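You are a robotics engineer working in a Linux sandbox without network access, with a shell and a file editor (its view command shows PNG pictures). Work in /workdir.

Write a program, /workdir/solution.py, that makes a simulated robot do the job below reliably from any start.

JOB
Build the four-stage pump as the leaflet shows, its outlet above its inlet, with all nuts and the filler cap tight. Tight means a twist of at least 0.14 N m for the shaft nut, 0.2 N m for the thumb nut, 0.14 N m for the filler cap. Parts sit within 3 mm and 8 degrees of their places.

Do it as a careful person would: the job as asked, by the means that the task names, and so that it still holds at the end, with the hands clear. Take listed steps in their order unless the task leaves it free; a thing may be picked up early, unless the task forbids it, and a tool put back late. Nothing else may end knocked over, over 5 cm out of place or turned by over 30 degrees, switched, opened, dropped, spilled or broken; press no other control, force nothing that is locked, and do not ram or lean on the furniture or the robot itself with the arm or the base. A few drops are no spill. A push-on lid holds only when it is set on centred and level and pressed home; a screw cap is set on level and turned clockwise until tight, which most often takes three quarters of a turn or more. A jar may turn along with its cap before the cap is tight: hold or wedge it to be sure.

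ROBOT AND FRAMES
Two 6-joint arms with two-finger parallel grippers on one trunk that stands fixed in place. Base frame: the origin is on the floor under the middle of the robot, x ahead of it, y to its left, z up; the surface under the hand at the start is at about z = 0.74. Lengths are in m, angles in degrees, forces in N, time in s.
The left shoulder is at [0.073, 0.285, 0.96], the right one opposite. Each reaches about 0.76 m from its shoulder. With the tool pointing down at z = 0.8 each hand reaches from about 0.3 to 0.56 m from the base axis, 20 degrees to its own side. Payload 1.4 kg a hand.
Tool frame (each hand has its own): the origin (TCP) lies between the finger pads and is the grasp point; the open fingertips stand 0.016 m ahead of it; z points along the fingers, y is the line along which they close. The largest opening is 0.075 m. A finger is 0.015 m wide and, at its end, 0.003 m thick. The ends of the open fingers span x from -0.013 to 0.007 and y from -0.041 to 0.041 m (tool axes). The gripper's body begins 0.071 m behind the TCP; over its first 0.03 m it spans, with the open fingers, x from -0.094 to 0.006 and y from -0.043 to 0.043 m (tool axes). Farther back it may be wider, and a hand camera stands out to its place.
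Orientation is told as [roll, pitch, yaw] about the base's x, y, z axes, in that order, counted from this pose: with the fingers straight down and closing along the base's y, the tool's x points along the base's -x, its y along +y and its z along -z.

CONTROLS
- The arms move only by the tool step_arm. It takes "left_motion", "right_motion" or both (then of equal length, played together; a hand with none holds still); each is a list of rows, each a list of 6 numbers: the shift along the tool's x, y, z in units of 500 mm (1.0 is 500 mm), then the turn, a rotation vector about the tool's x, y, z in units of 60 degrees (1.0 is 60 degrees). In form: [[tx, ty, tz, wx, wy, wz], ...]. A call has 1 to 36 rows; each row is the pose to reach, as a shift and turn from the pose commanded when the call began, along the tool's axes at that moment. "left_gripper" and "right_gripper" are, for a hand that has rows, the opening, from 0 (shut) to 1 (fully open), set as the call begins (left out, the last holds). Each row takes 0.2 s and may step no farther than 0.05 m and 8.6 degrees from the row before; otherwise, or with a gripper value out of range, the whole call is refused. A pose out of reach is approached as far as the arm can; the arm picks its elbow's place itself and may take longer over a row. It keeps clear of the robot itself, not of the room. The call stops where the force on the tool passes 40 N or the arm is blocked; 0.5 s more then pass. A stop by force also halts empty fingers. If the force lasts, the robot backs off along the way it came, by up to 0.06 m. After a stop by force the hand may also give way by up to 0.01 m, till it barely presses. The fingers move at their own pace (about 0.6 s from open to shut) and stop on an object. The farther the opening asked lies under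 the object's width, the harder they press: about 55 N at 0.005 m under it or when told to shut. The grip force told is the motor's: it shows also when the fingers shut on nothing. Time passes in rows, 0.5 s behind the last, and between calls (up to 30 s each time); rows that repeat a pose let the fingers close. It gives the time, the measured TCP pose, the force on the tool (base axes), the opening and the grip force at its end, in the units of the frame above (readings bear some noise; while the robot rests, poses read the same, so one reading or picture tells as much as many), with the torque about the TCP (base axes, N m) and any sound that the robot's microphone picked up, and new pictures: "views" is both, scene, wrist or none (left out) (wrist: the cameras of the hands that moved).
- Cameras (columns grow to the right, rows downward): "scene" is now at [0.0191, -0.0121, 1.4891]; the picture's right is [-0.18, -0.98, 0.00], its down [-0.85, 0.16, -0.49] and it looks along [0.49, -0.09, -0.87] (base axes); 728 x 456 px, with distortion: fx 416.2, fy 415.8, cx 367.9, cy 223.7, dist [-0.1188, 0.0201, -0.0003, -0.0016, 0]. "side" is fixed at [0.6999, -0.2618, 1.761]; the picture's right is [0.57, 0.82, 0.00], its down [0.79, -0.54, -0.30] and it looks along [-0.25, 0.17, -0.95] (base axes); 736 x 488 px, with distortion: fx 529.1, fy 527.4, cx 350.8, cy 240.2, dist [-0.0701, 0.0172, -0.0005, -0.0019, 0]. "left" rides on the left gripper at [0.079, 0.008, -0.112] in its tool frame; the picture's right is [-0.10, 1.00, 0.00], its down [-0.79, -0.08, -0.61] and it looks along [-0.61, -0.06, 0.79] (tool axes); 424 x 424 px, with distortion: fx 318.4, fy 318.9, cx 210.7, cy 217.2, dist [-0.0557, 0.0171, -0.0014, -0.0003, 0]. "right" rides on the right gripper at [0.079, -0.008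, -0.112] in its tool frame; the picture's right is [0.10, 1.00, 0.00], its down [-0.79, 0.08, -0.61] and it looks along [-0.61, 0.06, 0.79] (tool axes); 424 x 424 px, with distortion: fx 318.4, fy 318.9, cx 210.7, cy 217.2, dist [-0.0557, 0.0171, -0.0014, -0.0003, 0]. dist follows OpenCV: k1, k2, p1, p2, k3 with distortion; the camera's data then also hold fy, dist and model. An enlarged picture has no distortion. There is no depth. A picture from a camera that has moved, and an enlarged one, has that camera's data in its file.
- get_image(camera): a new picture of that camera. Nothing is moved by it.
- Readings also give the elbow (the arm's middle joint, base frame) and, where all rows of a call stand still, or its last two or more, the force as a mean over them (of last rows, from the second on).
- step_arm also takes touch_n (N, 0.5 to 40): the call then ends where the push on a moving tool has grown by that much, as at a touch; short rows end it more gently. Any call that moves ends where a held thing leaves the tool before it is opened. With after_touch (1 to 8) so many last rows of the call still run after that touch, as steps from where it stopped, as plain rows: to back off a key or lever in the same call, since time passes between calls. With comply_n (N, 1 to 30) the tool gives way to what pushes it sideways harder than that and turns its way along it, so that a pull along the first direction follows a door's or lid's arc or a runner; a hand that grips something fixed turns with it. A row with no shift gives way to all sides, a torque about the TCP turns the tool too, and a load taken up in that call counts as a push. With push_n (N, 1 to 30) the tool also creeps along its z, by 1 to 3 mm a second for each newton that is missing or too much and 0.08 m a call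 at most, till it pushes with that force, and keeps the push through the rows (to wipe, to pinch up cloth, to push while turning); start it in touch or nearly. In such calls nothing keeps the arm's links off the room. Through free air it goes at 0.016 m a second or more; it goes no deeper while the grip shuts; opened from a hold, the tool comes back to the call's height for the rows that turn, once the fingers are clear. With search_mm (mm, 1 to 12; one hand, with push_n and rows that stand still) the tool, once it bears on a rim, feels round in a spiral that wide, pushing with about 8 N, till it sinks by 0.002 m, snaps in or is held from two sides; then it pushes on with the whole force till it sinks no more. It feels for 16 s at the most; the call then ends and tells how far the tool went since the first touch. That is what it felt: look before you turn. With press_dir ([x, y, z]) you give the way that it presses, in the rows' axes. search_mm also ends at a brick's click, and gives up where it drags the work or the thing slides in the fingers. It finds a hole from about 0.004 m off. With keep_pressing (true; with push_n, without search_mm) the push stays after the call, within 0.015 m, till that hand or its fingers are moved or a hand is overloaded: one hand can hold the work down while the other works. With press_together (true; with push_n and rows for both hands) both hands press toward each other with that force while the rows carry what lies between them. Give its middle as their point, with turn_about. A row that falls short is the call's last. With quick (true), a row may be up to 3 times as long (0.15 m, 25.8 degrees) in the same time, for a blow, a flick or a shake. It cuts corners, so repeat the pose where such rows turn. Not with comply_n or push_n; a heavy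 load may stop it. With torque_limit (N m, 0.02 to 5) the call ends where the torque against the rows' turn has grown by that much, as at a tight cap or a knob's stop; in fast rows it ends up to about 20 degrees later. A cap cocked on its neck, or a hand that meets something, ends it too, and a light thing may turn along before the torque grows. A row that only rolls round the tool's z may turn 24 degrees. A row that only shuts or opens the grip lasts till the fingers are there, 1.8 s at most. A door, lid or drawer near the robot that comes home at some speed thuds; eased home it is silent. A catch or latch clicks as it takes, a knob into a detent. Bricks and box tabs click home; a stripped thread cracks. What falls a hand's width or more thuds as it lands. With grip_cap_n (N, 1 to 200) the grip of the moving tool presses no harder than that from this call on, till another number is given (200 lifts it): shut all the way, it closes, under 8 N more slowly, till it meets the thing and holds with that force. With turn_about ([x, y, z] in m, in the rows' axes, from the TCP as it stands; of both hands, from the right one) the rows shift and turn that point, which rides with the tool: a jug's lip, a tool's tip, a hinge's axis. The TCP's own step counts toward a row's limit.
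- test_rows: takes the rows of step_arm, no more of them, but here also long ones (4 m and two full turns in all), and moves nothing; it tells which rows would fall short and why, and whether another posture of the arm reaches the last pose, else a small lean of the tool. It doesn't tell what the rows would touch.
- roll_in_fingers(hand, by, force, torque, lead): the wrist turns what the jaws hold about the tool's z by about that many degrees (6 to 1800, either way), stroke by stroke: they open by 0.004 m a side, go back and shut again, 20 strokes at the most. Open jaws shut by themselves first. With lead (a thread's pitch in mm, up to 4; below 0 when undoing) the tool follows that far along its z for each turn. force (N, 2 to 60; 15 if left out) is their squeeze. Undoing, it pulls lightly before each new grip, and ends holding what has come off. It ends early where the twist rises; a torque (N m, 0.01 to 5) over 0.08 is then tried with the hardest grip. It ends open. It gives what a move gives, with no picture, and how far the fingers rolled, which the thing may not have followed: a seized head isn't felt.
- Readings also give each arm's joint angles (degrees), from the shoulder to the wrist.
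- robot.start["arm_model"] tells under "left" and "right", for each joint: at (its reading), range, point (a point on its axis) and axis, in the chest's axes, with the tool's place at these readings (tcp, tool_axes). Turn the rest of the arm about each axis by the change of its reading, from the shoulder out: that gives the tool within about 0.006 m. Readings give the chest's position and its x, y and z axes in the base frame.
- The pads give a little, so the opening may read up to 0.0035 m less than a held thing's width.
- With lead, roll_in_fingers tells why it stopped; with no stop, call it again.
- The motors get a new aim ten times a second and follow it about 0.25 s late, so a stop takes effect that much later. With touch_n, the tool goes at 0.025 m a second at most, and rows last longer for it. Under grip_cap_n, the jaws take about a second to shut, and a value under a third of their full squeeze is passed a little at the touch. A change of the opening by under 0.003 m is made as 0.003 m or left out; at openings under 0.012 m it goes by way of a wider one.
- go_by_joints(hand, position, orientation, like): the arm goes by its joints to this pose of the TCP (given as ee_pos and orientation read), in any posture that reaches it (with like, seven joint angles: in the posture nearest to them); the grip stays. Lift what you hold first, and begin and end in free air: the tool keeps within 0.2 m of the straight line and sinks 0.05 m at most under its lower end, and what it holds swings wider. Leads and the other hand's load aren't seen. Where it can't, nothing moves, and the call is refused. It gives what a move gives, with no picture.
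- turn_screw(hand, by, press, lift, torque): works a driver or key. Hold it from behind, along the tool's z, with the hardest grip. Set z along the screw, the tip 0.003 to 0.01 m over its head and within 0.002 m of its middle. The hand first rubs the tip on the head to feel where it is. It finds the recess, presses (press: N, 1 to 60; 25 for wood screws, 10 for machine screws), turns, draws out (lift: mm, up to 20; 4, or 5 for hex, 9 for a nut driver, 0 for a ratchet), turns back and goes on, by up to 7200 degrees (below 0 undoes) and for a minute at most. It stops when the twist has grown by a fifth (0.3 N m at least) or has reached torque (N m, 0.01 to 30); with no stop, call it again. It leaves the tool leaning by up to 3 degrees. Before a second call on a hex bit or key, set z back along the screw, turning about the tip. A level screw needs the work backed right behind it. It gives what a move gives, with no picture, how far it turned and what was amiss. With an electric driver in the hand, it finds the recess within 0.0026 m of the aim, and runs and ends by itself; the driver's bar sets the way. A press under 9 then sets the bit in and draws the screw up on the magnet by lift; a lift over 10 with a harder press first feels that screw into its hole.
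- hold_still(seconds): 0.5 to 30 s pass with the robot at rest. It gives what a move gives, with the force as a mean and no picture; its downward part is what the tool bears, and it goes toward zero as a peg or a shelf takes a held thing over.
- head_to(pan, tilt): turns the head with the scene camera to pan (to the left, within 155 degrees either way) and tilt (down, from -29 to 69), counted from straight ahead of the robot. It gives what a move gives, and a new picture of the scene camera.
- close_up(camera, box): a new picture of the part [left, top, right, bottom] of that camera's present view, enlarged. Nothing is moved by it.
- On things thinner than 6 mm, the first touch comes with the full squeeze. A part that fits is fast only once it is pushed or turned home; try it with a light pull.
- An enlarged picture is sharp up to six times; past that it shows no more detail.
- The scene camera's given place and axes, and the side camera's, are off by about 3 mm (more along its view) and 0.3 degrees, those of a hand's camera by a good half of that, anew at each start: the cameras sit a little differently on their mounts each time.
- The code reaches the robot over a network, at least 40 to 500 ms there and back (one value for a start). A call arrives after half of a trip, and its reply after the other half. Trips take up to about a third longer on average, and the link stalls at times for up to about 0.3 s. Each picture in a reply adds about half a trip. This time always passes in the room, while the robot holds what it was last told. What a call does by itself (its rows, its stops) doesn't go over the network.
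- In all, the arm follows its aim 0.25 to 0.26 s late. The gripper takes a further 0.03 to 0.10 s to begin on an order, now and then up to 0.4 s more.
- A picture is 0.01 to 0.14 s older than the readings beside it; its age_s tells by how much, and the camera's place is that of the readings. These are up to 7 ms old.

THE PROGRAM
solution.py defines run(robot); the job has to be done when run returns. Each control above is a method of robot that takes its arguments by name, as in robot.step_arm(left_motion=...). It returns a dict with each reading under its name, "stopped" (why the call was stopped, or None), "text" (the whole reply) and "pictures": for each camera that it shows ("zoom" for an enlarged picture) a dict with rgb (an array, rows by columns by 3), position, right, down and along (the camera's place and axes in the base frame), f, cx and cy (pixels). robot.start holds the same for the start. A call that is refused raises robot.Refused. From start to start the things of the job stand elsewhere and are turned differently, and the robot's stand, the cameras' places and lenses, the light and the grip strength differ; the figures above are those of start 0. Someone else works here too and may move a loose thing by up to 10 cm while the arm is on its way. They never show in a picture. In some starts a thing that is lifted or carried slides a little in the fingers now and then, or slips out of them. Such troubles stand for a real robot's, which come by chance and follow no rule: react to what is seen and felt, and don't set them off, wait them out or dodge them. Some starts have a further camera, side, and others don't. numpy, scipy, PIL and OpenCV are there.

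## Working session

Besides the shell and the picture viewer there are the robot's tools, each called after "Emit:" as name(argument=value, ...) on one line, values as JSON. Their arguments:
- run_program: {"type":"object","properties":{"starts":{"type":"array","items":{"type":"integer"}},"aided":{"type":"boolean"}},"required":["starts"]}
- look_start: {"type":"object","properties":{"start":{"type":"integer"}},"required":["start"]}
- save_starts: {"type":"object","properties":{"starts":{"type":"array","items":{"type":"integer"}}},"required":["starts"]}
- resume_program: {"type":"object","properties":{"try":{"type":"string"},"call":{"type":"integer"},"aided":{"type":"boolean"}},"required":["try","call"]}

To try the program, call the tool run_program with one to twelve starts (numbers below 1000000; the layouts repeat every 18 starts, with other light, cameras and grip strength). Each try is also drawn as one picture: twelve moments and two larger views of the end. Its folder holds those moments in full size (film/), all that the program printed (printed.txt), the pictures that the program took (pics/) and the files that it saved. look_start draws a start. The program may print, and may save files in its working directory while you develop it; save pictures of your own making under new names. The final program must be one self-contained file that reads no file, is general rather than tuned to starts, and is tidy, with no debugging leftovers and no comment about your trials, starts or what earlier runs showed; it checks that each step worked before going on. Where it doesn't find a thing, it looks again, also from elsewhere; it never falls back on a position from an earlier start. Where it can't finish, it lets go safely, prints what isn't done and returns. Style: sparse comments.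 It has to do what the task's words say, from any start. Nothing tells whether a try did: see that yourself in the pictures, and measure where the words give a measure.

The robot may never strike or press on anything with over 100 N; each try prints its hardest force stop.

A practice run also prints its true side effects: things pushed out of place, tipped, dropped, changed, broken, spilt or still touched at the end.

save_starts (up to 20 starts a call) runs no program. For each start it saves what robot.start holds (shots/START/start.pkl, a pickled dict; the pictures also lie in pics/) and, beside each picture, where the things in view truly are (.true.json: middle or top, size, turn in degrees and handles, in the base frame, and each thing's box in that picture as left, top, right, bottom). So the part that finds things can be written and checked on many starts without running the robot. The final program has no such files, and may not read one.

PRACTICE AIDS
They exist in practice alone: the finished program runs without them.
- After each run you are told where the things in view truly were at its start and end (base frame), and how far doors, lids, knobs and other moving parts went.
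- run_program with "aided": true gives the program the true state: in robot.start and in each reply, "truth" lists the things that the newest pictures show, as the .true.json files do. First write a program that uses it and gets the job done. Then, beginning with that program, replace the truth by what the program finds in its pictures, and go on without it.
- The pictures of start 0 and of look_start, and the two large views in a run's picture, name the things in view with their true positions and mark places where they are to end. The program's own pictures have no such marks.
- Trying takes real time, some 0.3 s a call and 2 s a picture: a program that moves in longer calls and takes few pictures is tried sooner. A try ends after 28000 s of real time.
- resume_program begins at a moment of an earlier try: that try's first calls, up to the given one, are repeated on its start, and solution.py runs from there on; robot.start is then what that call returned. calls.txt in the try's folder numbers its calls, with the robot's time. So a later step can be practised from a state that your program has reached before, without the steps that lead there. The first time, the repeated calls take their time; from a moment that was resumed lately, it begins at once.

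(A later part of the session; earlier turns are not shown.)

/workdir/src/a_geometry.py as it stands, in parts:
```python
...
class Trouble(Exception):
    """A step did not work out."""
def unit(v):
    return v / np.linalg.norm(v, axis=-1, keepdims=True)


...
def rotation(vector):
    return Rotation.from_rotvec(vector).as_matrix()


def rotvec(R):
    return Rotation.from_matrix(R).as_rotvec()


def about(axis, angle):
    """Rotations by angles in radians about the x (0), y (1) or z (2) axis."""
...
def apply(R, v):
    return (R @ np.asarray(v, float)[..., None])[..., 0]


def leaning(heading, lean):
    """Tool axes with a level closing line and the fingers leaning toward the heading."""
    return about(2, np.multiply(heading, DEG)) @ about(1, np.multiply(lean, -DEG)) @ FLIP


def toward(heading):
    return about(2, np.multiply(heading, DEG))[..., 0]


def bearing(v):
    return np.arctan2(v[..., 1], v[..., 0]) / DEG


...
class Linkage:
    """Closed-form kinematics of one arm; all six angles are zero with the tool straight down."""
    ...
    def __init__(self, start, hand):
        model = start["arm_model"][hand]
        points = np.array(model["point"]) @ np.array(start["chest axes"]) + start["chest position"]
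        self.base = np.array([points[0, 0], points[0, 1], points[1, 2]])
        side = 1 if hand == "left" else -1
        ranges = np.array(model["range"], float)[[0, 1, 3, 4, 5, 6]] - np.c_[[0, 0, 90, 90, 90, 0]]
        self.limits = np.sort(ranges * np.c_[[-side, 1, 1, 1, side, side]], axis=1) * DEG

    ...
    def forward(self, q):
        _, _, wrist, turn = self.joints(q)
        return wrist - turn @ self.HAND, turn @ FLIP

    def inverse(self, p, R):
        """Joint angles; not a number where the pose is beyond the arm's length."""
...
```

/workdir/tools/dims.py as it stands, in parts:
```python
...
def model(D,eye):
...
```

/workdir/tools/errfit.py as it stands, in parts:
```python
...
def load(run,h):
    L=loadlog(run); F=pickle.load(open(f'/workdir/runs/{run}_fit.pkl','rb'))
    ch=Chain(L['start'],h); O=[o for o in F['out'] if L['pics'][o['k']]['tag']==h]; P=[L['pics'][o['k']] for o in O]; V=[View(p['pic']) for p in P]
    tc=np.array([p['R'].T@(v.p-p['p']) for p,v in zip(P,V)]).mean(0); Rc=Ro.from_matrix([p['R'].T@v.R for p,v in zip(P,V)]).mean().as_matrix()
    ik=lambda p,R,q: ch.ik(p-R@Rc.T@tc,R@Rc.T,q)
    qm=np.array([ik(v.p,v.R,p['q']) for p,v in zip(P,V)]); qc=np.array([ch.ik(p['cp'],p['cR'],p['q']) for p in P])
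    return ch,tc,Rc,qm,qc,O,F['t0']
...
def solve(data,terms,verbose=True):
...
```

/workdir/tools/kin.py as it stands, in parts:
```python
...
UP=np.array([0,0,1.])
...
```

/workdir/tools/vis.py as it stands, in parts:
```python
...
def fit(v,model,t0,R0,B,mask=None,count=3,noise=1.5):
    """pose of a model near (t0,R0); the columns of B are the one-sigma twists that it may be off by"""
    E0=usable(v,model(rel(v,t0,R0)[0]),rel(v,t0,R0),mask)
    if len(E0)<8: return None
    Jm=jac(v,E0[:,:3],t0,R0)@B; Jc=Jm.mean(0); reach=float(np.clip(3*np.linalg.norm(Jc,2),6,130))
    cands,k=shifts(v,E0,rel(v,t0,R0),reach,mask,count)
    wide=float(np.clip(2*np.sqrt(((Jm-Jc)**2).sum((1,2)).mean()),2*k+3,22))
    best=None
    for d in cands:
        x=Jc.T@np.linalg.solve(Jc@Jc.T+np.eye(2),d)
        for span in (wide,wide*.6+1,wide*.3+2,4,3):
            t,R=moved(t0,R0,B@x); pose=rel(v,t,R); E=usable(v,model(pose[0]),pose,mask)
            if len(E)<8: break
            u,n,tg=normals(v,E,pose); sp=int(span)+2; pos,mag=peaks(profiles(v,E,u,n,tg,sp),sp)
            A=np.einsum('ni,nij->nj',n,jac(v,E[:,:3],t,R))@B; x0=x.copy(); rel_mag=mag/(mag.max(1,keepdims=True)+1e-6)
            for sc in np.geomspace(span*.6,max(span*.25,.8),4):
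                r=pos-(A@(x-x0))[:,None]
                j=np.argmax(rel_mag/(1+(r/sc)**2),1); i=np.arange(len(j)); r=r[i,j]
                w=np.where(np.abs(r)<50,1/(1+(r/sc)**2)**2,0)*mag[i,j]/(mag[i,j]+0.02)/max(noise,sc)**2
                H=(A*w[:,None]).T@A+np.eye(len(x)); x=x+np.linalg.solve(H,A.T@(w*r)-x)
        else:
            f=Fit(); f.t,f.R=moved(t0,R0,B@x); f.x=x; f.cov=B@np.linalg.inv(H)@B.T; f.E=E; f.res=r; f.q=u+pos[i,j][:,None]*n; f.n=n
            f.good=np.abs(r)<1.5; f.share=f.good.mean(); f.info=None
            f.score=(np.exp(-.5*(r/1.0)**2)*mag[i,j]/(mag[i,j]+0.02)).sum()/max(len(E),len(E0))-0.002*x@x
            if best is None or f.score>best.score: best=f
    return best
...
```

View /tmp/m.png

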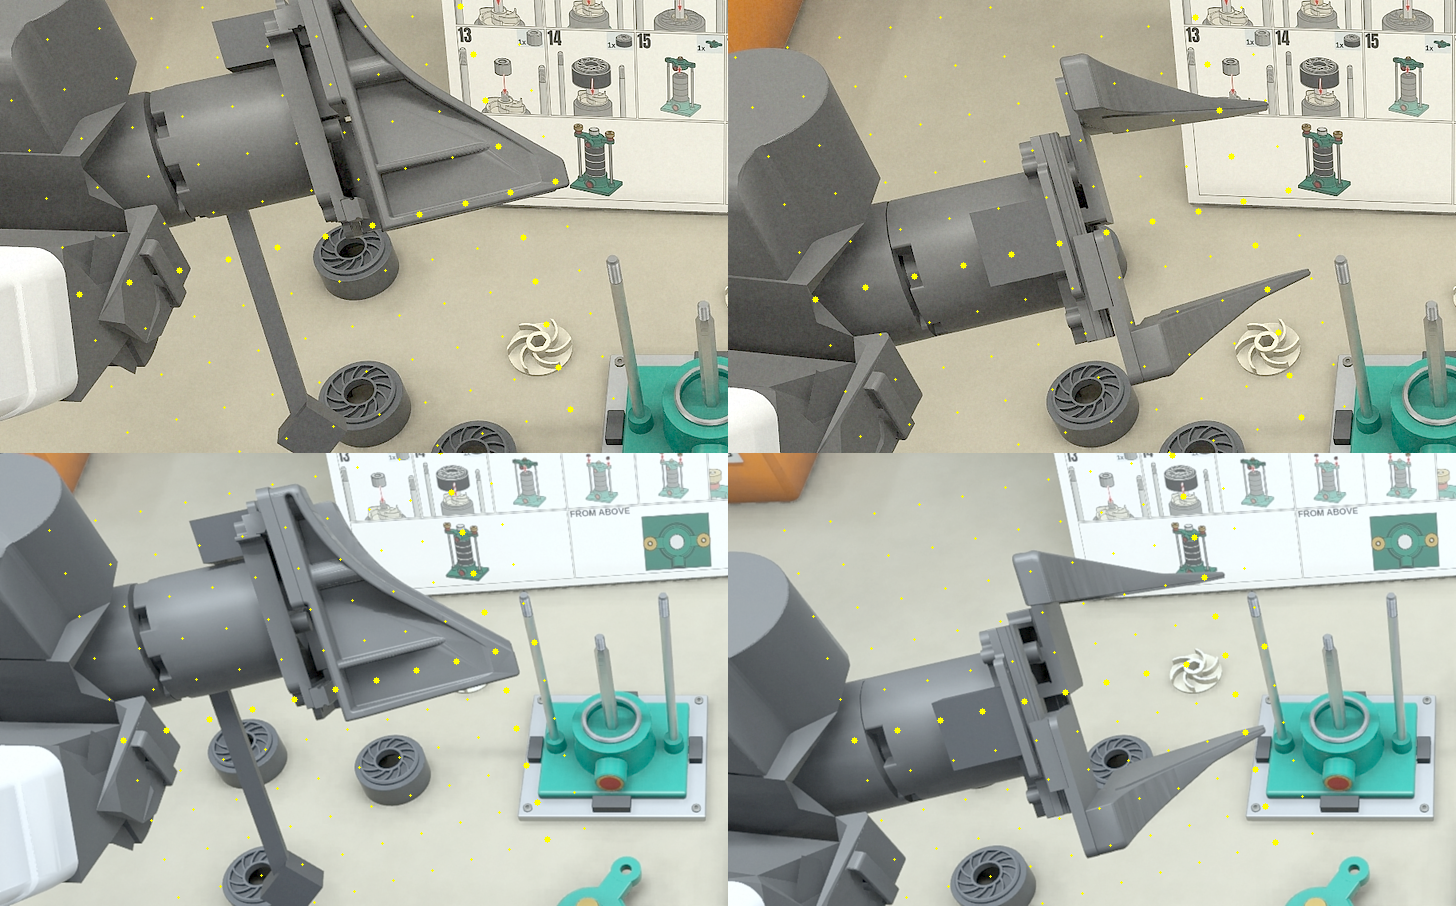

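```bash
cd /workdir; cat > src/b_vision.py <<'EOF'


# ---------------------------------------------------------------- pictures and edge models

LIGHT, GREEN, RED, WARM, ANY = range(5)


class View:
    """An undistorted picture with its camera's pose."""

    def __init__(self, picture):
        self.p = np.array(picture["position"], float)
        self.R = Rotation.from_matrix(np.c_[picture["right"], picture["down"], picture["along"]]).as_matrix()
        self.f = np.array([picture["f"], picture.get("fy", picture["f"])])
        self.c = np.array([picture["cx"], picture["cy"]])
        self.dist = np.array(picture.get("dist", np.zeros(5)), float)
        self.K = np.array([[self.f[0], 0, self.c[0]], [0, self.f[1], self.c[1]], [0, 0, 1]])
        self.rgb = np.ascontiguousarray(picture["rgb"])
        if self.dist.any():
            self.rgb = cv2.undistort(self.rgb, self.K, self.dist)
        self.size = np.array(self.rgb.shape[1::-1])
        r, g, b = cv2.split(cv2.GaussianBlur(self.rgb.astype(np.float32), (0, 0), 0.8) / 100)
        self.channels = np.dstack([(r + g + b) / 3, g - r, r - g, (r + g) / 2 - b])
        self.mask = np.zeros(self.rgb.shape[:2], np.uint8)

    def pixel(self, X, camera=None):
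        p, R = camera or (self.p, self.R)
        Y = (X - p) @ R
        return Y[..., :2] / np.maximum(Y[..., 2:], 1e-3) * self.f + self.c

    def ray(self, uv):
        n = (np.asarray(uv, float) - self.c) / self.f
        return np.concatenate([n, np.ones(n.shape[:-1] + (1,))], -1) @ self.R.T

    def on_level(self, uv, z):
        d = self.ray(uv)
        return self.p + d * (z - self.p[2]) / d[..., 2:]

    def seen_from(self, t, R):
        """The camera's pose in the frame of a thing at (t, R)."""
        return (self.p - t) @ R, R.T @ self.R

    def sample(self, X, image=None):
        u = self.pixel(X).astype(np.float32).reshape(X.shape[0], -1, 2)
        image = self.rgb if image is None else image
        values = cv2.remap(image, u[..., 0], u[..., 1], cv2.INTER_LINEAR, borderMode=cv2.BORDER_REPLICATE)
        return values.reshape(X.shape[:-1] + image.shape[2:]).astype(np.float32)

    def shows(self, X, camera=None, border=3):
        u = self.pixel(X, camera)
        k = np.clip(u, 0, self.size - 1).astype(int)
        return (u > border).all(-1) & (u < self.size - 1 - border).all(-1) & (self.mask[k[..., 1], k[..., 0]] == 0)

    def cover(self, X, grow=2):
        """Masks the convex outline of these points."""
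        outline = cv2.convexHull(np.clip(self.pixel(X), -5000, 5000).astype(np.int32))
        cv2.fillConvexPoly(self.mask, outline, 1)
        cv2.polylines(self.mask, [outline], True, 1, 2 * grow + 1)

    def box_round(self, X, camera=None):
        """The part of this camera's raw picture that holds the points."""
        p, R = camera or (self.p, self.R)
        u = cv2.projectPoints((X - p) @ R, np.zeros(3), np.zeros(3), self.K, self.dist)[0][:, 0]
        half = self.size / 2 * np.clip((np.ptp(u, axis=0) / self.size).max(), 1 / 6, 0.97)
        middle = np.clip((u.min(0) + u.max(0)) / 2, half, self.size - half)
        return [float(v) for v in np.r_[middle - half, middle + half]]


# An edge model has one row a point: place, tangent, outward direction, channel, sign of the step outward.
def edge_points(X, tangent, outward, channel, sign):
    n = len(X)
    return np.c_[X, np.broadcast_to(tangent, (n, 3)), np.broadcast_to(outward, (n, 3)),
                 np.full(n, channel), np.full(n, sign)]


def line(a, b, outward, channel=ANY, sign=0, n=12):
    a, b = np.array(a, float), np.array(b, float)
    return edge_points(a + (np.arange(n)[:, None] + 0.5) / n * (b - a), unit(b - a), outward, channel, sign)


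def ring(centre, radius, channel=ANY, sign=0, n=36, middle=0.0, half=180.0, axes=EYE):
    a = (middle - half + 2 * half * (np.arange(n) + 0.5) / n) * DEG
    outward = np.outer(np.cos(a), axes[0]) + np.outer(np.sin(a), axes[1])
    tangent = np.outer(-np.sin(a), axes[0]) + np.outer(np.cos(a), axes[1])
    return edge_points(centre + radius * outward, tangent, outward, channel, sign)


def flanks(centre, radius, low, high, eye, channel=ANY, sign=0, n=10):
    """The two outlines of an upright cylinder."""
    foot = np.array([centre[0], centre[1], 0])
    spread = np.arccos(min(radius / np.hypot(*(eye - foot)[:2]), 1)) / DEG
    sides = [toward(bearing(eye - foot) + s * spread) for s in (-1, 1)]
    return np.vstack([line(foot + radius * o + low * UP, foot + radius * o + high * UP, o, channel, sign, n)
                      for o in sides])


def unhidden(E, eye, cylinders=(), boxes=(), slack=0.0004):
    X = E[:, :3]
    d = eye - X
    d = np.where(np.abs(d) < 1e-9, 1e-9, d)
    hidden = np.zeros(len(X), bool)
    for x, y, radius, low, high in cylinders:
        o = X[:, :2] - [x, y]
        a, b = (d[:, :2] ** 2).sum(1), (o * d[:, :2]).sum(1)
        disc = b * b - a * ((o * o).sum(1) - (radius - slack) ** 2)
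        root = np.sqrt(np.maximum(disc, 0))
        u, v = (low + slack - X[:, 2]) / d[:, 2], (high - slack - X[:, 2]) / d[:, 2]
        enter = np.maximum((-b - root) / a, np.minimum(u, v)).clip(min=0)
        hidden |= (disc > 0) & (enter < np.minimum((-b + root) / a, np.maximum(u, v)).clip(max=1))
    for low, high in boxes:
        u, v = (np.add(low, slack) - X) / d, (np.subtract(high, slack) - X) / d
        hidden |= np.minimum(u, v).max(1).clip(min=0) < np.maximum(u, v).min(1).clip(max=1)
    return E[~hidden]


def edge_pixels(view, E, camera):
    u = view.pixel(E[:, :3], camera)
    tangent = unit(view.pixel(E[:, :3] + 1e-4 * E[:, 3:6], camera) - u + 1e-9)
    normal = tangent[:, ::-1] * [1, -1]
    outward = view.pixel(E[:, :3] + 1e-4 * E[:, 6:9], camera) - u
    return u, normal * np.where((outward * normal).sum(1) < 0, -1, 1)[:, None], tangent


def find_steps(view, E, u, normal, tangent, span):
    """Offsets and strengths of the steps in colour across each edge point."""
    k = np.arange(-span - 1, span + 2)
    profile = 0
    for side in (-1.5, 0, 1.5):
        xy = (u[:, None] + side * tangent[:, None] + k[None, :, None] * normal[:, None]).astype(np.float32)
        profile = profile + cv2.remap(view.channels, xy[..., 0], xy[..., 1], cv2.INTER_LINEAR,
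                                      borderMode=cv2.BORDER_REPLICATE) / 3
    G = (profile[:, 2:] - profile[:, :-2]) / 2
    channel = E[:, 9].astype(int)
    signed = np.take_along_axis(G, np.minimum(channel, WARM)[:, None, None], 2)[..., 0] * E[:, 10:11]
    either = np.sqrt(G[..., LIGHT] ** 2 + G[..., GREEN] ** 2 + 2 * G[..., WARM] ** 2)
    S = np.where((channel == ANY)[:, None], either, signed.clip(min=0))
    S = S / (profile[..., LIGHT].mean(1, keepdims=True) + 0.15)
    before, here, after = S[:, :-2], S[:, 1:-1], S[:, 2:]
    peak = (here > before) & (here >= after) & (here > 0.012) & (here > 0.3 * here.max(1, keepdims=True))
    offset = np.arange(1 - span, span) + 0.5 * (before - after) / np.where(peak, before - 2 * here + after, -1)
    return np.where(peak, offset, 1e3), here


def likely_shifts(view, E, camera, reach, count):
    """Shifts in the picture that lay the model's edges on those seen."""
    k = max(1, int(np.ceil(reach / 22)))
    w, h = view.size // k
    small = cv2.resize(view.channels[:h * k, :w * k], (w, h), interpolation=cv2.INTER_AREA)
    small = cv2.GaussianBlur(small, (0, 0), 1.0)
    free = cv2.resize(view.mask, (w, h), interpolation=cv2.INTER_NEAREST)[..., None] == 0
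    m = int(np.ceil(reach / k))
    gy, gx = (np.pad(g * free / (small[..., :1] + 0.15), ((m + 1, m + 2), (m + 1, m + 2), (0, 0)))
              for g in np.gradient(small, axis=(0, 1)))
    u, normal, _ = edge_pixels(view, E, camera)
    votes = np.zeros((2 * m + 1, 2 * m + 1), np.float32)
    for (x, y), n, e in zip(np.round((u + 0.5) / k + 0.5).astype(int), normal.astype(np.float32), E):
        dx, dy = gx[y:y + 2 * m + 1, x:x + 2 * m + 1], gy[y:y + 2 * m + 1, x:x + 2 * m + 1]
        across, along = dx * n[0] + dy * n[1], dx * n[1] - dy * n[0]
        if e[9] == ANY:
            weights = np.float32([1, 1, 0, 2])
            vote = 0.6 * (np.sqrt(across ** 2 @ weights) - np.sqrt(along ** 2 @ weights))
        else:
            vote = across[..., int(e[9])] * e[10] - 0.7 * np.abs(along[..., int(e[9])])
        vote = vote.clip(min=0)
        votes += vote / (vote + 0.03)
    shifts = []
    for _ in range(count):
        y, x = np.unravel_index(votes.argmax(), votes.shape)
        shifts.append(np.array([x - m, y - m], float) * k)
        votes[max(0, y - 3):y + 4, max(0, x - 3):x + 4] = 0
    return shifts, k


def pixel_motion(view, X, t, R):
    """Motion in the picture of a thing's points for each of its six twists."""
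    W = X @ R.T
    Y = (W + t - view.p) @ view.R
    D = view.R.T[None, :2] - (Y[:, :2] / Y[:, 2:])[:, :, None] * view.R.T[None, 2:]
    D = D * view.f[None, :, None] / Y[:, 2, None, None]
    return np.concatenate([D, np.cross(W[:, None], D)], 2)


class Fit:
    """A model laid on a picture: its pose, how sure that is, and how well the edges agree."""

    def __init__(self, t, R, score=-1.0, cov=None):
        self.t, self.R, self.score, self.cov = t, R, score, cov


def twisted(t, R, twist):
    return t + twist[:3], rotation(twist[3:]) @ R


def slack(shift, turn):
    """One-sigma twists from shifts in mm and turns in degrees along the base axes."""
    return np.diag(np.r_[np.broadcast_to(shift, 3) / 1000, np.broadcast_to(turn, 3) * DEG])


def fit_model(view, model, t0, R0, B, count=3, noise=1.5):
    """Pose of a model near (t0, R0); the columns of B are the one-sigma twists that it may be off by."""
    def visible(t, R):
        camera = view.seen_from(t, R)
        E = model(camera[0])
        return E[view.shows(E[:, :3], camera)], camera

    best = Fit(t0, R0)
    first, camera = visible(t0, R0)
    if len(first) < 8:
        return best
    motion = pixel_motion(view, first[:, :3], t0, R0) @ B
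    common = motion.mean(0)
    shifts, grain = likely_shifts(view, first, camera, np.clip(3 * np.linalg.norm(common, 2), 6, 130), count)
    wide = np.clip(2 * np.sqrt(((motion - common) ** 2).sum((1, 2)).mean()), 2 * grain + 3, 22)
    for shift in shifts:
        x = common.T @ np.linalg.solve(common @ common.T + np.eye(2), shift)
        for span in (wide, wide * 0.6 + 1, wide * 0.3 + 2, 4, 3):
            t, R = twisted(t0, R0, B @ x)
            E, camera = visible(t, R)
            if len(E) < 8:
                break
            u, normal, tangent = edge_pixels(view, E, camera)
            offsets, strengths = find_steps(view, E, u, normal, tangent, int(span) + 2)
            A = np.einsum("ni,nij->nj", normal, pixel_motion(view, E[:, :3], t, R)) @ B
            relative = strengths / (strengths.max(1, keepdims=True) + 1e-6)
            rows, start = np.arange(len(E)), x
            for scale in np.geomspace(span * 0.6, max(span * 0.25, 0.8), 4):
                misses = offsets - (A @ (x - start))[:, None]
                pick = np.argmax(relative / (1 + (misses / scale) ** 2), 1)
                miss, clear = misses[rows, pick], strengths[rows, pick] / (strengths[rows, pick] + 0.02)
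                weight = clear / (1 + (miss / scale) ** 2) ** 2 / max(noise, scale) ** 2
                H = (A * weight[:, None]).T @ A + np.eye(len(x))
                x = x + np.linalg.solve(H, A.T @ (weight * miss) - x)
        else:
            score = (np.exp(-0.5 * miss ** 2) * clear).sum() / max(len(E), len(first)) - 0.002 * x @ x
            if score > best.score:
                best = Fit(*twisted(t0, R0, B @ x), score, B @ np.linalg.inv(H) @ B.T)
    return best


def search_model(view, model, t0, R0, B, enough=0.5, tries=12):
    """Fits anew from spread guesses of distance and turn until the fit is good."""
    guesses = np.random.default_rng(0).normal(size=(tries, B.shape[1]))
    best = fit_model(view, model, t0, R0, B)
    for guess in guesses:
        if best.score > enough:
            break
        t, R = twisted(t0, R0, B @ guess)
        back = rotation(np.cross(unit(t - view.p), unit(t0 - view.p)))
        fit = fit_model(view, model, view.p + back @ (t - view.p), back @ R, B, count=2)
        best = max(best, fit, key=lambda f: f.score)
    return best
EOF
cat > src/d_arm.py <<'EOF'


# ---------------------------------------------------------------- the arms

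def between(a, b, shares):
    """Poses on the straight way from pose a to pose b."""
    shares = np.asarray(shares, float)[:, None]
    return a[0] + shares * (b[0] - a[0]), rotation(shares * rotvec(b[1] @ a[1].T)) @ a[1]


class Arm:
    """One arm, moved in true coordinates by way of an error model learnt from its camera."""

    # Joint offsets, sag, shift and turn of the arm's base, shift and turn of the tool.
    SPREAD = np.r_[np.array([0.7, 0.7, 0.7, 4, 2.5, 3, 0.5, 0.5, 1, 0.5]) * DEG,
                   [0.015] * 3, [0.4 * DEG] * 3, [0.003] * 3, [0.7 * DEG] * 3]

    def __init__(self, robot, hand):
        self.robot, self.hand = robot, hand
        self.side = 1 if hand == "left" else -1
        self.link = Linkage(robot.start, hand)
        self.errors = np.zeros(len(self.SPREAD))
        self.doubt = np.diag(self.SPREAD)
        self.sightings = []
        self.finger_shift = np.zeros(3)
        self.read(robot.start)
        self.lens = View(robot.start["pictures"][hand])
        self.mount = self.lens.seen_from(*self.link.forward(self.q))
        self.aim = self.wanted = self.q

    def read(self, reply):
        turn = Rotation.from_euler("xyz", reply[self.hand + "_orientation"], degrees=True).as_matrix()
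        self.q = self.link.inverse(np.array(reply[self.hand + "_ee_pos"]), turn @ FLIP)
        self.width = reply[self.hand + "_width"]
        self.force = np.array(reply[self.hand + "_ft_force"])
        self.torque = np.array(reply[self.hand + "_ft_torque"])
        return reply

    @staticmethod
    def bend(q, e):
        pitch = np.cumsum(q[..., 1:4], axis=-1)
        sag = np.zeros(q.shape)
        sag[..., 1:4] = e[6:9] * np.sin(pitch + [0, np.pi / 2, 0])
        sag[..., 4] = e[9] * np.cos(pitch[..., 2]) * np.sin(q[..., 4])
        return e[:6] + sag

    def pose(self, q=None, errors=None):
        """True pose of the tool at these readings."""
        q = self.q if q is None else q
        e = self.errors if errors is None else errors
        p, R = self.link.forward(q + self.bend(q, e))
        R = R @ rotation(e[19:22])
        p = p + R @ (e[16:19] + self.finger_shift) - self.link.base
        tilt = rotation(e[13:16])
        return self.link.base + e[10:13] + apply(tilt, p), tilt @ R

    def angles(self, p, R):
        """Readings at which the tool truly has this pose."""
        e = self.errors
        back = rotation(-e[13:16])
        R = back @ R
        p = apply(back, p - self.link.base - e[10:13]) + self.link.base - R @ (e[16:19] + self.finger_shift)
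        true = self.link.inverse(p, R @ rotation(-e[19:22]))
        return true - self.bend(true - self.bend(true - e[:6], e), e)

    def margin(self, p, R):
        return self.link.margin(self.angles(p, R))

    def camera(self, q=None, errors=None):
        p, R = self.pose(q, errors)
        return p + R @ (self.mount[0] - self.finger_shift), R @ self.mount[1]

    def look(self, points):
        """An enlarged picture of the points, placed where the camera truly is."""
        box = self.lens.box_round(points, self.camera())
        view = View(self.robot.close_up(camera=self.hand, box=box)["pictures"]["zoom"])
        axes = view.R @ self.mount[1].T
        # The enlarged picture keeps the camera's place but may be aimed elsewhere.
        view.aimed = self.camera_turn(view)
        axes = view.R @ view.aimed.T @ self.mount[1].T
        self.q = view.q = self.link.inverse(view.p - axes @ self.mount[0], axes)
        view.p, R = self.camera()
        view.R = R @ view.aimed
        return view
EOF
cat runs/003_start6/pics/002_right.json runs/003_start6/pics/003_zoom.json; ls runs/006_start6/pics | head -12; cat runs/006_start6/pics/007_zoom.json; cat runs/002_start6/pics/009_zoom.json; cat runs/002_start6/pics/000_scene.json
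```

```text
{"position": [0.2902, -0.1254, 1.1151], "right": [-0.0951, 0.9954, 0.0132], "down": [0.7832, 0.0666, 0.6182], "along": [0.6144, 0.069, -0.7859], "f": 318.4, "cx": 210.7, "cy": 217.2, "fy": 318.9, "dist": [-0.0557, 0.0171, -0.0014, -0.0003, 0], "model": "radial", "age_s": 0.022}{"position": [0.2897, -0.1245, 1.1142], "right": [-0.0985, 0.9951, 0.0111], "down": [0.7821, 0.0704, 0.6192], "along": [0.6154, 0.0697, -0.7851], "f": 591.7, "cx": 209.3, "cy": 316.6, "age_s": 0.038}000_left.json
000_left.png
000_right.json
000_right.png
000_scene.json
000_scene.png
000_side.json
000_side.png
003_scene.json
003_scene.png
004_zoom.json
004_zoom.png
{"position": [0.2803, 0.1135, 0.858], "right": [0.2169, 0.9749, 0.0497], "down": [0.0379, -0.0592, 0.9975], "along": [0.9754, -0.2145, -0.0498], "f": 343.3, "cx": 235.3, "cy": 242.0, "age_s": 0.025}{"position": [0.0212, 0.0033, 1.4902], "right": [0.0493, -0.9988, 0.0], "down": [-0.8601, -0.0425, -0.5084], "along": [0.5078, 0.0251, -0.8611], "f": 1871.0, "cx": -219.1, "cy": 76.1, "age_s": 0.032}{"position": [0.0212, 0.0033, 1.4902], "right": [0.0491, -0.9988, 0.0], "down": [-0.8601, -0.0423, -0.5084], "along": [0.5078, 0.025, -0.8611], "f": 403.6, "cx": 367.9, "cy": 223.7, "fy": 403.2, "dist": [-0.1188, 0.0201, -0.0003, -0.0016, 0], "model": "radial", "age_s": 0.035}
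```

```bash
cd /workdir; python3 - <<'EOF'
s=open('src/d_arm.py').read()
i=s.index('    def look(self, points):')
s=s[:i]+'''    def look(self, points):
        """An enlarged picture of the points, placed where the camera truly is."""
        box = self.lens.box_round(points, self.camera())
        view = View(self.robot.close_up(camera=self.hand, box=box)["pictures"]["zoom"])
        axes = view.R @ self.mount[1].T
        self.q = self.link.inverse(view.p - axes @ self.mount[0], axes)
        view.p, view.R = self.camera()
        p, R = self.pose()
        for solid in finger_solids(self.width):
            view.cover(p + solid @ R.T)
        return view

    def misjudged(self, q, errors, t):
        """The twist by which a thing at t would seem off if the errors were these."""
        (p, R), (p1, R1) = self.camera(q), self.camera(q, errors)
        turn = R @ R1.T
        return np.r_[p + turn @ (t - p1) - t, rotvec(turn)]

    def uncertainty(self, t):
        """One-sigma twists of a thing at t as this arm's camera sees it."""
        B = np.array([self.misjudged(self.q, self.errors + 0.01 * d, t) / 0.01 for d in self.doubt.T]).T
        return np.linalg.cholesky(B @ B.T + slack(0.6, 0.15) ** 2)

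    def learn(self, view, fit, t, R):
        """Refines the error model from a fit of a thing whose true pose is (t, R)."""
        weight = np.linalg.inv(np.linalg.cholesky(fit.cov + slack(0.4, 0.12) ** 2))
        self.sightings.append((self.q, (fit.t - view.p) @ view.R, view.R.T @ fit.R, t, R, weight))

        def residuals(x):
            rows = []
            for q, seen_t, seen_R, t, R, weight in self.sightings:
                p, axes = self.camera(q, x * self.SPREAD)
                rows.append(weight @ np.r_[p + axes @ seen_t - t, rotvec(axes @ seen_R @ R.T)])
            return np.concatenate(rows)

        x = self.errors / self.SPREAD
        for round_ in range(3):
            r = residuals(x)
            J = np.array([residuals(x + 1e-3 * d) - r for d in np.eye(len(x))]).T / 1e-3
            weights = 1 / np.sqrt(1 + (r / 3) ** 2) if round_ else np.ones(len(r))
            H = (J * weights[:, None]).T @ J + np.eye(len(x))
            x = x - np.linalg.solve(H, J.T @ (weights * r) + x)
        self.errors = x * self.SPREAD
        self.doubt = self.SPREAD[:, None] * np.linalg.cholesky(np.linalg.inv(H))
        return np.abs(residuals(x)).max()

    def send(self, aims, grip=None, **options):
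        """Plays joint aims as rows; tells whether they ran to the end."""
        for k in range(0, len(aims), 36):
            p0, R0 = self.link.forward(self.aim)
            p, R = self.link.forward(aims[k:k + 36])
            rows = np.c_[(p - p0) @ R0 / 0.5, rotvec(R0.T @ R) / DEG / 60]
            order = {self.hand + "_motion": rows.tolist(), **options}
            if grip is not None:
                order[self.hand + "_gripper"] = float(np.clip(grip / 0.075, 0, 1))
            self.reply = self.read(self.robot.step_arm(**order))
            if self.reply["stopped"] or "out of reach" in self.reply["text"]:
                self.aim = self.wanted = self.q
                return False
            self.aim = aims[k:k + 36][-1]
        return True

    def follow(self, path, speed=0.2, spin=38.0, rest=0, keep_lead=True, **options):
        """Goes through joint postures at an even pace, in m/s and degrees/s."""
        lead = self.aim - self.wanted if keep_lead else 0
        way = np.vstack([self.aim, np.asarray(path) + lead])
        if np.isnan(way).any():
            raise Trouble("a pose is out of reach")
        way = np.clip(way, self.link.limits[:, 0] + 0.005, self.link.limits[:, 1] - 0.005)
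        fine = np.linspace(0, len(way) - 1, 12 * len(way))
        way = np.array([np.interp(fine, np.arange(len(way)), joint) for joint in way.T]).T
        p, R = self.link.forward(way)
        turns = np.linalg.norm(rotvec(R[:-1].transpose(0, 2, 1) @ R[1:]), axis=1) / DEG
        rows = np.r_[0, np.cumsum(np.maximum(np.linalg.norm(np.diff(p, axis=0), axis=1) / speed, turns / spin))] / 0.2
        marks = np.linspace(0, rows[-1], int(rows[-1]) + 2)[1:]
        aims = np.array([np.interp(np.r_[marks, [rows[-1]] * rest], rows, joint) for joint in way.T]).T
        self.wanted = path[-1]
        return self.send(aims, **options)

    def straight(self, p, R=None, **options):
        start = self.pose(self.wanted)
        goal = p, start[1] if R is None else R
        return self.follow(self.angles(*between(start, goal, np.linspace(0, 1, 9)[1:])), **options)

    def settle(self, p, R=None, within=0.0006, tries=4):
        """Nudges the aim until the tool has come to the pose."""
        R = self.pose(self.wanted)[1] if R is None else R
        self.wanted = self.angles(p, R)
        for k in range(tries):
            here, axes = self.pose()
            if np.linalg.norm(here - p) < within and np.linalg.norm(rotvec(axes @ R.T)) < 0.6 * DEG:
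                break
            self.aim, step = self.aim, np.clip(self.wanted - self.q, -0.05, 0.05) * (1.0 if k == 0 else 0.8)
            wanted = self.wanted
            self.follow([wanted + step], speed=0.03, rest=1)
            self.wanted = wanted
        return np.linalg.norm(self.pose()[0] - p)

    def grip(self, width, **options):
        self.send(self.aim[None], grip=width, **options)
        return self.width

    def jump(self, p, R):
        """Goes to a pose by the joints, which also makes the aim known again."""
        q = self.angles(p, R)
        p, R = self.link.forward(q)
        angles = Rotation.from_matrix(R @ FLIP).as_euler("xyz", degrees=True)
        self.read(self.robot.go_by_joints(hand=self.hand, position=p.tolist(), orientation=angles.tolist()))
        self.aim = self.wanted = q
'''
open('src/d_arm.py','w').write(s)
EOF
cat > src/c_models.py <<'EOF'


# ---------------------------------------------------------------- shapes

# A finger along its length (tool z): thickness and the far edge (tool x); its near edge is straight.
FINGER_Z = np.array([0.0155, 0.010, 0.000, -0.010, -0.020, -0.035, -0.055])
FINGER_THICK = np.array([0.0028, 0.0038, 0.006, 0.008, 0.011, 0.018, 0.023])
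FINGER_FAR = np.array([-0.005, -0.010, -0.018, -0.025, -0.031, -0.044, -0.085])
FINGER_NEAR = 0.006


def finger_solids(width):
    """Convex pieces of the hand that show in its own camera."""
    stations = np.array([[[x, width / 2 + y, z] for x in (FINGER_NEAR, far) for y in (0, thick)]
                         for z, thick, far in zip(FINGER_Z, FINGER_THICK, FINGER_FAR)])
    pieces = [stations[k:k + 2].reshape(-1, 3) * [1, s, 1] for k in range(len(stations) - 1) for s in (-1, 1)]
    rail = [[x, y, z] for x in (-0.094, 0.006) for y in (-0.07, 0.07) for z in (-0.058, -0.08)]
    return pieces + [np.array(rail)]
EOF
cat > dev/harness.py <<'EOF'


# ===== dev harness =====
import pickle, time, sys, traceback
np.set_printoptions(precision=4, suppress=True, linewidth=200)
KEPT = []
def keep(tag, view, **k):
    d = dict(tag=tag, png=cv2.imencode('.png', view.rgb)[1], p=view.p, R=view.R, f=view.f, c=view.c, call=CALLS[0], mask=cv2.imencode('.png', view.mask)[1]); d.update(k); KEPT.append(d)
CALLS = [0]
class Proxy:
    def __init__(s, robot): s._r = robot; s.start = robot.start; s.Refused = robot.Refused; s.truth = robot.start.get('truth')
    def __getattr__(s, name):
        f = getattr(s._r, name)
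        def call(**k):
            CALLS[0] += 1
            r = f(**k)
            if r.get('truth'): s.truth = r['truth']
            return r
        return call
def run(robot):
    t0 = time.time()
    try: main(Proxy(robot))
    except Exception: traceback.print_exc(file=sys.stdout)
    pickle.dump(KEPT, open('kept.pkl', 'wb'))
    print('calls', CALLS[0], 'real %.0f' % (time.time() - t0), 'cpu %.0f' % time.process_time())
EOF
cat > dev/oldpump.py <<'EOF'

D = pickle.load(open('/workdir/tools/D.pkl', 'rb'))
D = {k: v * 0.05 / D['ry'] for k, v in D.items()}
def old_pump(eye):
    g=lambda *a:np.array(a,float); E=[]
    d=type('D',(),D)
    for sx in (-1,1):
        near=eye[0]*sx>d.gx; z=d.gz0 if near else d.gz1
        E.append(line([sx*d.gx,-d.gy+.004,z],[sx*d.gx,d.gy-.004,z],[sx,0,-1e-3*near],GREEN,-1,24))
        near=eye[1]*sx>d.gy; z=d.gz0 if near else d.gz1
        E.append(line([-d.gx+.004,sx*d.gy,z],[d.gx-.004,sx*d.gy,z],[0,sx,0],GREEN,-1,20))
        near=eye[0]*sx>d.fx; z=0 if near else d.fz
        E.append(line([sx*d.fx,-d.fy+.004,z],[sx*d.fx,d.fy-.004,z],[sx,0,0],WARM,1,20))
        near=eye[1]*sx>d.fy; z=0 if near else d.fz
        E.append(line([-d.fx+.004,sx*d.fy,z],[d.fx-.004,sx*d.fy,z],[0,sx,0],WARM,1,16))
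        for sy in (-1,1): E.append(ring(g(sx*d.sx,sy*d.sy,d.sz),d.sr,LIGHT,1,10))
        c=g(0,sx*d.ry,0)
        E.append(flanks(c,d.rr,.03,.168,eye,n=20)); E.append(flanks(c,d.rthr,.175,.188,eye,n=3))
        E.append(ring(c+d.rt*UP,d.rtr,ANY,0,6,bearing(c-eye),57))
    a=bearing(-eye)
    E.append(flanks(g(0,0,0),d.sthr,.138,.147,eye,n=3)); E.append(ring(d.st*UP,d.str,ANY,0,6,a,57))
    E.append(ring(d.rz0*UP,d.ro,GREEN,1,20,a+180,73))
    E.append(ring(d.rz*UP,d.ri,GREEN,1,20,a+180,73)*[1,1,1,1,1,1,-1,-1,-1,1,1])
    E.append(ring(d.hz*UP,d.hr,ANY,0,30,a,75))
    E.append(flanks(g(0,0,0),d.hr,.02,.047,eye,n=5))
    E.append(ring(g(-d.px,0,d.pz),d.pr,RED,-1,24,axes=np.eye(3)[1:]))
    cyl=[(0,0,d.hr,0.01,d.hz),(0,d.ry,d.rr,0,d.rt),(0,-d.ry,d.rr,0,d.rt),(0,0,.006,.05,.135),(0,d.ry,.008,.01,.026),(0,-d.ry,.008,.01,.026)]
    box=[([-d.px+.001,-.013,.022],[0,.013,.044]),([-d.gx+.001,-d.gy+.001,d.gz0],[d.gx-.001,d.gy-.001,d.gz1-.001]),([-.063,-.018,0],[-.049,.018,.016]),([.049,-.018,0],[.063,.018,.016]),([-.016,.061,0],[.016,.075,.016]),([-.016,-.075,0],[.016,-.061,.016])]
    return unhidden(np.vstack(E),eye,cyl,box)
def box_points(t, half):
    return t + np.array([[x, y, z] for x in (-1, 1) for y in (-1, 1) for z in (-1, 1)]) * half
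def setup(robot):
    arms = {h: Arm(robot, h) for h in ('left', 'right')}
    for a in arms.values(): a.jump(np.array([0.22, 0.47 * a.side, 0.98]), leaning(30 * a.side, 20))
    scene = View(robot.head_to(pan=0, tilt=56)['pictures']['scene'])
    hsv=cv2.cvtColor(scene.rgb,cv2.COLOR_RGB2HSV)
    m=((hsv[...,0]>65)&(hsv[...,0]<95)&(hsv[...,1]>90)&(hsv[...,2]>30)).astype(np.uint8)
    m=cv2.morphologyEx(m,cv2.MORPH_CLOSE,np.ones((5,5)))
    n,l,st,ce=cv2.connectedComponentsWithStats(m)
    b=scene.on_level(ce[1+np.argmax(st[1:,4])],0.762)+[0.008,0.002,0]; b[2]=0.745
    v = View(robot.close_up(camera='scene', box=scene.box_round(box_points(b + 0.07 * UP, [.07, .09, .1])))['pictures']['zoom'])
    f = search_model(v, old_pump, b, EYE, slack([7, 7, 1], [0.02, 0.02, 2])); print('pump', f.t, rotvec(f.R) / DEG, f.score)
    keep('scene pump', v, t=f.t, Rt=f.R)
    return arms, scene, f.t, f.R
def calibrate(a, t, R):
    out = bearing(t - a.link.base)
    for k, (off, lean, dist, roll) in enumerate([(0, 25, .30, 0), (-25, 40, .26, 0), (25, 20, .26, 0), (30, 45, .26, 12), (-25, 15, .28, -12), (0, 35, .22, 0)]):
        Rt = leaning(out + off, lean) @ about(2, roll * DEG); Rc = Rt @ a.mount[1]
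        for d in dist + np.arange(0, .15, .02):
            p = t + 0.03 * UP - Rc @ unit(np.array([0, -.3, 1])) * d - Rt @ a.mount[0]
            if a.margin(p, Rt) > 3 and np.hypot(*(p - t)[:2]) > .09: break
        else: print('skip', k); continue
        if k == 0: a.follow([a.angles(p + [-.03, 0, .08], Rt), a.angles(p, Rt)], rest=1, keep_lead=False)
        else: a.follow([a.angles(p, Rt)], rest=1, keep_lead=False)
        v = a.look(box_points(t + 0.09 * UP, [.09, .1, .11]))
        B = a.uncertainty(t); f = search_model(v, old_pump, t, R, B)
        res = a.learn(v, f, t, R) if f.score > .4 else None
        print(a.hand, k, p, 'score %.2f' % f.score, (f.t - t) * 1e3, rotvec(f.R @ R.T) / DEG, res)
        keep('calib', v, t=f.t, Rt=f.R, hand=a.hand, tool=a.pose(), q=a.q)
    print(a.errors[:10] / DEG, a.errors[10:13] * 1e3)
EOF
cat > /tmp/main.py <<'EOF'
def main(robot):
    arms, scene, t, R = setup(robot)
    truth = robot.truth
    print(type(truth), len(truth))
    for a in arms.values():
        calibrate(a, t, R)
        a.follow([a.angles(np.array([0.22, 0.47 * a.side, 0.98]), leaning(30 * a.side, 20))])
EOF
cat > dev/build.sh <<'EOF'
#!/bin/sh
cd /workdir; cat src/*.py dev/harness.py "$@" > solution.py; python3 -c "import ast;ast.parse(open('solution.py').read())"
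EOF
chmod +x dev/build.sh; dev/build.sh dev/oldpump.py /tmp/main.py
```

```text
(no output)
```

Emit:
run_program(starts=[6], aided=true)

```text
start 6: the program ran to its end; ended at 42 s after 30 calls; force stops 0; side effects: none; picture: runs/008_start6/film.png
truly, at the start (base frame, m): shaft seal middle [0.435, -0.132, 0.749], turned -94.0 degrees; impeller middle [0.609, -0.064, 0.746], turned -83.0 degrees; shaft sleeve middle [0.431, -0.185, 0.75], turned -94.0 degrees; diffuser middle [0.51, 0.296, 0.754], turned -83.0 degrees; impeller middle [0.543, -0.275, 0.746], turned -43.0 degrees; shaft sleeve middle [0.427, -0.238, 0.75], turned -94.0 degrees; diffuser middle [0.361, 0.143, 0.754], turned 180.0 degrees; impeller middle [0.613, 0.022, 0.746], turned 146.0 degrees; shaft sleeve middle [0.423, -0.291, 0.75], turned -94.0 degrees; diffuser middle [0.46, 0.211, 0.754], turned -164.0 degrees; impeller middle [0.565, 0.18, 0.746], turned -17.0 degrees; diffuser middle [0.639, 0.326, 0.754], turned -36.0 degrees; outlet head middle [0.364, 0.354, 0.76], turned -153.0 degrees; rod collar middle [0.381, -0.128, 0.748], turned -94.0 degrees; rod collar middle [0.377, -0.181, 0.748], turned -94.0 degrees; shaft nut middle [0.419, -0.344, 0.751], turned -94.0 degrees
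truly, at the end (base frame, m): shaft seal middle [0.435, -0.132, 0.749], turned -94.0 degrees; impeller middle [0.609, -0.064, 0.746], turned -83.0 degrees; shaft sleeve middle [0.431, -0.185, 0.75], turned -94.0 degrees; diffuser middle [0.51, 0.296, 0.754], turned -83.0 degrees; impeller middle [0.543, -0.275, 0.746], turned -43.0 degrees; shaft sleeve middle [0.427, -0.238, 0.75], turned -94.0 degrees; diffuser middle [0.361, 0.143, 0.754], turned 180.0 degrees; impeller middle [0.613, 0.022, 0.746], turned 146.0 degrees; shaft sleeve middle [0.423, -0.291, 0.75], turned -94.0 degrees; diffuser middle [0.46, 0.211, 0.754], turned -164.0 degrees; impeller middle [0.565, 0.18, 0.746], turned -17.0 degrees; diffuser middle [0.639, 0.326, 0.754], turned -36.0 degrees; outlet head middle [0.364, 0.354, 0.76], turned -153.0 degrees; rod collar middle [0.381, -0.128, 0.748], turned -94.0 degrees; rod collar middle [0.377, -0.181, 0.748], turned -94.0 degrees; shaft nut middle [0.419, -0.344, 0.751], turned -94.0 degrees
pump [0.4892 0.0522 0.7452] [ 0.0026 -0.0016  0.0641] 0.6574635500669602
<class 'list'> 16
left 0 [0.4071 0.1042 0.9156] score 0.71 [ 10.7097 -22.1276  17.9532] [-4.5918 -3.5299  2.9254] 0.157140553559052
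left 1 [0.4368 0.1317 0.8663] score 0.68 [-0.0471 -0.1432  2.1671] [-0.0801 -0.259  -0.0969] 0.3060895077555088
left 2 [0.3923 0.0654 0.9386] score 0.74 [-1.0219 -2.4478 -0.2057] [-0.0691 -0.055  -0.0277] 0.8126310736729061
left 3 [0.3871 0.0578 0.8582] score 0.74 [ 0.783  -0.9747  1.1035] [ 0.0134 -0.076   0.0383] 0.9251033337265493
left 4 [0.4317 0.1278 0.9626] score 0.72 [-0.4775 -0.7804  0.7072] [-0.0619 -0.022   0.0067] 1.5129723912463007
left 5 [0.4013 0.1068 0.8854] score 0.71 [-0.7337 -1.1112 -0.2563] [ 0.0557 -0.0397 -0.0013] 2.3181093779759263
[ 0.1145 -0.142   0.0566  5.5248  1.1464 -3.5023  0.1225 -0.5215 -0.5726 -0.2582] [17.0908 -1.9189 -6.294 ]
right 0 [ 0.4172 -0.0112  0.9154] score 0.74 [-4.0945  2.6868 -0.4633] [1.076  1.4568 0.9739] 0.08008925030903874
right 1 [0.3987 0.0271 0.8663] score 0.75 [0.6688 3.275  0.6023] [-0.0716 -0.0093  0.1289] 0.9978219185188709
right 2 [ 0.4512 -0.0364  0.9383] score 0.71 [-1.514   2.3559  0.541 ] [ 0.4845 -0.0229  0.088 ] 1.6740319300847624
right 3 [ 0.4526 -0.0425  0.8577] score 0.69 [-1.2921 -0.2439  1.5951] [ 0.0824 -0.1076  0.0985] 2.0883364292338378
right 4 [0.4037 0.0165 0.9627] score 0.76 [-0.3591  0.4511 -0.0629] [ 0.1254 -0.0335  0.0633] 2.337815126360139
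right 5 [ 0.4119 -0.0146  0.8854] score 0.71 [ 0.6232 -0.3526 -0.4142] [ 0.0618  0.0305 -0.0119] 2.121564434215369
[ 0.15   -0.0756  0.3907 -0.9981 -1.8853 -0.4483 -0.0023 -0.2869 -1.0145 -0.0647] [-6.8449  2.9287 -2.7898]
calls 30 real 19 cpu 2
```

```bash
cd /workdir; cat >> dev/oldpump.py <<'EOF'
def true_parts(robot, t):
    off = t - [np.round((t[0] - .495) / .05) * .05 + .495, np.round(t[1] / .05) * .05, t[2]]
    P = [(x['name'], np.array(x['centre'][:2] + [x['foot_top_z'][0]]) + off, x['size'], x['yaw']) for x in robot.start['truth']]
    c = [p[1] for p in P if p[0] == 'rod collar']; s = [p[1] for p in P if p[0] == 'shaft seal'][0]; n = [p[1] for p in P if p[0] == 'shaft nut'][0]
    d = (n - s) / 4
    P += [('thumb nut', c[0] + 2 * d, [.026, .026, .014], 0), ('thumb nut', c[0] + 3 * d, [.026, .026, .014], 0), ('cap', c[0] + 4 * d, [.029, .029, .014], 0)]
    return P
def park(a):
    p, R = a.pose()
    a.follow([a.angles(np.array([0.3, 0.35 * a.side, 1.0]), leaning(0, 20)), a.angles(np.array([0.22, 0.47 * a.side, 0.98]), leaning(30 * a.side, 20))])
EOF
cat > /tmp/main.py <<'EOF'
def main(robot):
    arms, scene, t, R = setup(robot)
    for a in arms.values(): calibrate(a, t, R); park(a)
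    P = true_parts(robot, t)
    for a in arms.values():
        done = set()
        for name, c, size, yaw in sorted(P, key=lambda p: np.linalg.norm(p[1] - a.link.base)):
            if name in done or (c[1] - t[1]) * a.side < 0.13 or np.linalg.norm((c - a.link.base)[:2]) > .58: continue
            done.add(name); out = bearing(c - a.link.base)
            for k, (off, lean, up, back) in enumerate([(0, 35, .06, 0), (-20, 10, .03, 0), (20, 0, .05, -.02), (15, 40, .012, .02), (0, 35, .06, 0)]):
                Rt = leaning(out + off, lean); p = c + UP * (size[2] + .017 + up) - toward(out + off) * back
                if a.margin(p, Rt) < 1: continue
                a.follow([a.angles(p, Rt)], rest=1, keep_lead=False)
                if k == 4: continue
                v = a.look(box_points(c + UP * size[2] / 2, [size[0] / 2 + .004, size[0] / 2 + .004, size[2] / 2 + .003]))
                keep(name, v, t=c, hand=a.hand, tool=a.pose(), yaw=yaw)
                if k == 0:
                    p, Rt = a.pose()
                    keep('fingers', a.look(p + box_points(np.array([-.005, 0, -.01]), [.01, .055, .026]) @ Rt.T), hand=a.hand, tool=a.pose(), width=a.width)
        park(a)
        out = bearing(t - a.link.base)
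        a.grip(0.03)
        for off, lean, z, dy in ((0, 35, .175, 0), (-out / 2, 40, .175, 0), (0, 30, .215, 0.05 * a.side), (-out / 3, 45, .215, -0.05 * a.side)):
            Rt = leaning(out + off, lean); p = t + [0, dy, z]
            if a.margin(p, Rt) < 1 or a.margin(p + .03 * UP, Rt) < 0: continue
            a.follow([a.angles(p + .03 * UP - .03 * toward(out), Rt)], keep_lead=False); a.straight(p, rest=1)
            v = a.look(box_points(t + 0.11 * UP, [.03, .07, .09])); keep('near', v, t=t, Rt=R, hand=a.hand, tool=a.pose())
            v = a.look(box_points(p - .03 * UP, [.015, .015, .02])); keep('tip', v, t=t, Rt=R, hand=a.hand, tool=a.pose())
            a.straight(p + .03 * UP - .03 * toward(out))
        a.grip(0.075)
        park(a)
EOF
dev/build.sh dev/oldpump.py /tmp/main.py
cat > dev/lib.py <<'EOF'
import glob, pickle, sys, time
for f in sorted(glob.glob('/workdir/src/*.py')): exec(compile(open(f).read(), f, 'exec'))
np.set_printoptions(precision=4, suppress=True, linewidth=200)
def as_view(d):
    v = View(dict(position=d['p'], right=d['R'][:, 0], down=d['R'][:, 1], along=d['R'][:, 2], f=d['f'][0], fy=d['f'][1], cx=d['c'][0], cy=d['c'][1], rgb=cv2.imdecode(d['png'], 1)))
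    v.mask = cv2.imdecode(d['mask'], 0); v.d = d
    return v
def kept(pattern, tag=None):
    out = []
    for f in sorted(glob.glob(f'/workdir/runs/{pattern}/kept.pkl')):
        for d in pickle.load(open(f, 'rb')):
            d['run'] = f.split('/')[-2]
            if tag is None or d['tag'] == tag or (isinstance(tag, tuple) and d['tag'] in tag): out.append(d)
    return out
def drawn(v, *models, scale=1, gamma=1, label=None):
    im = cv2.resize((255 * (v.rgb / 255.) ** gamma).astype(np.uint8), None, fx=scale, fy=scale, interpolation=cv2.INTER_CUBIC if scale >= 1 else cv2.INTER_AREA)
    for k, (model, t, R) in enumerate(models):
        cam = v.seen_from(t, R); E = model(cam[0]); E = E[v.shows(E[:, :3], cam)]
        for q in v.pixel(E[:, :3], cam): cv2.circle(im, tuple(np.round(((q + .5) * scale - .5) * 16).astype(int)), 16, [(255, 255, 0), (255, 0, 255), (0, 255, 255)][k % 3], -1, cv2.LINE_AA, 4)
    if label: cv2.putText(im, label, (3, 13), 0, .45, (0, 0, 0), 3); cv2.putText(im, label, (3, 13), 0, .45, (255, 255, 255), 1)
    return im
def show(ims, cols, out='/tmp/m.png'):
    h = max(i.shape[0] for i in ims); w = max(i.shape[1] for i in ims); rows = -(-len(ims) // cols)
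    W = np.zeros((rows * h, cols * w, 3), np.uint8)
    for k, i in enumerate(ims): W[k // cols * h:k // cols * h + i.shape[0], k % cols * w:k % cols * w + i.shape[1]] = i
    cv2.imwrite(out, W[:, :, ::-1])
EOF
```

```text
(no output)
```

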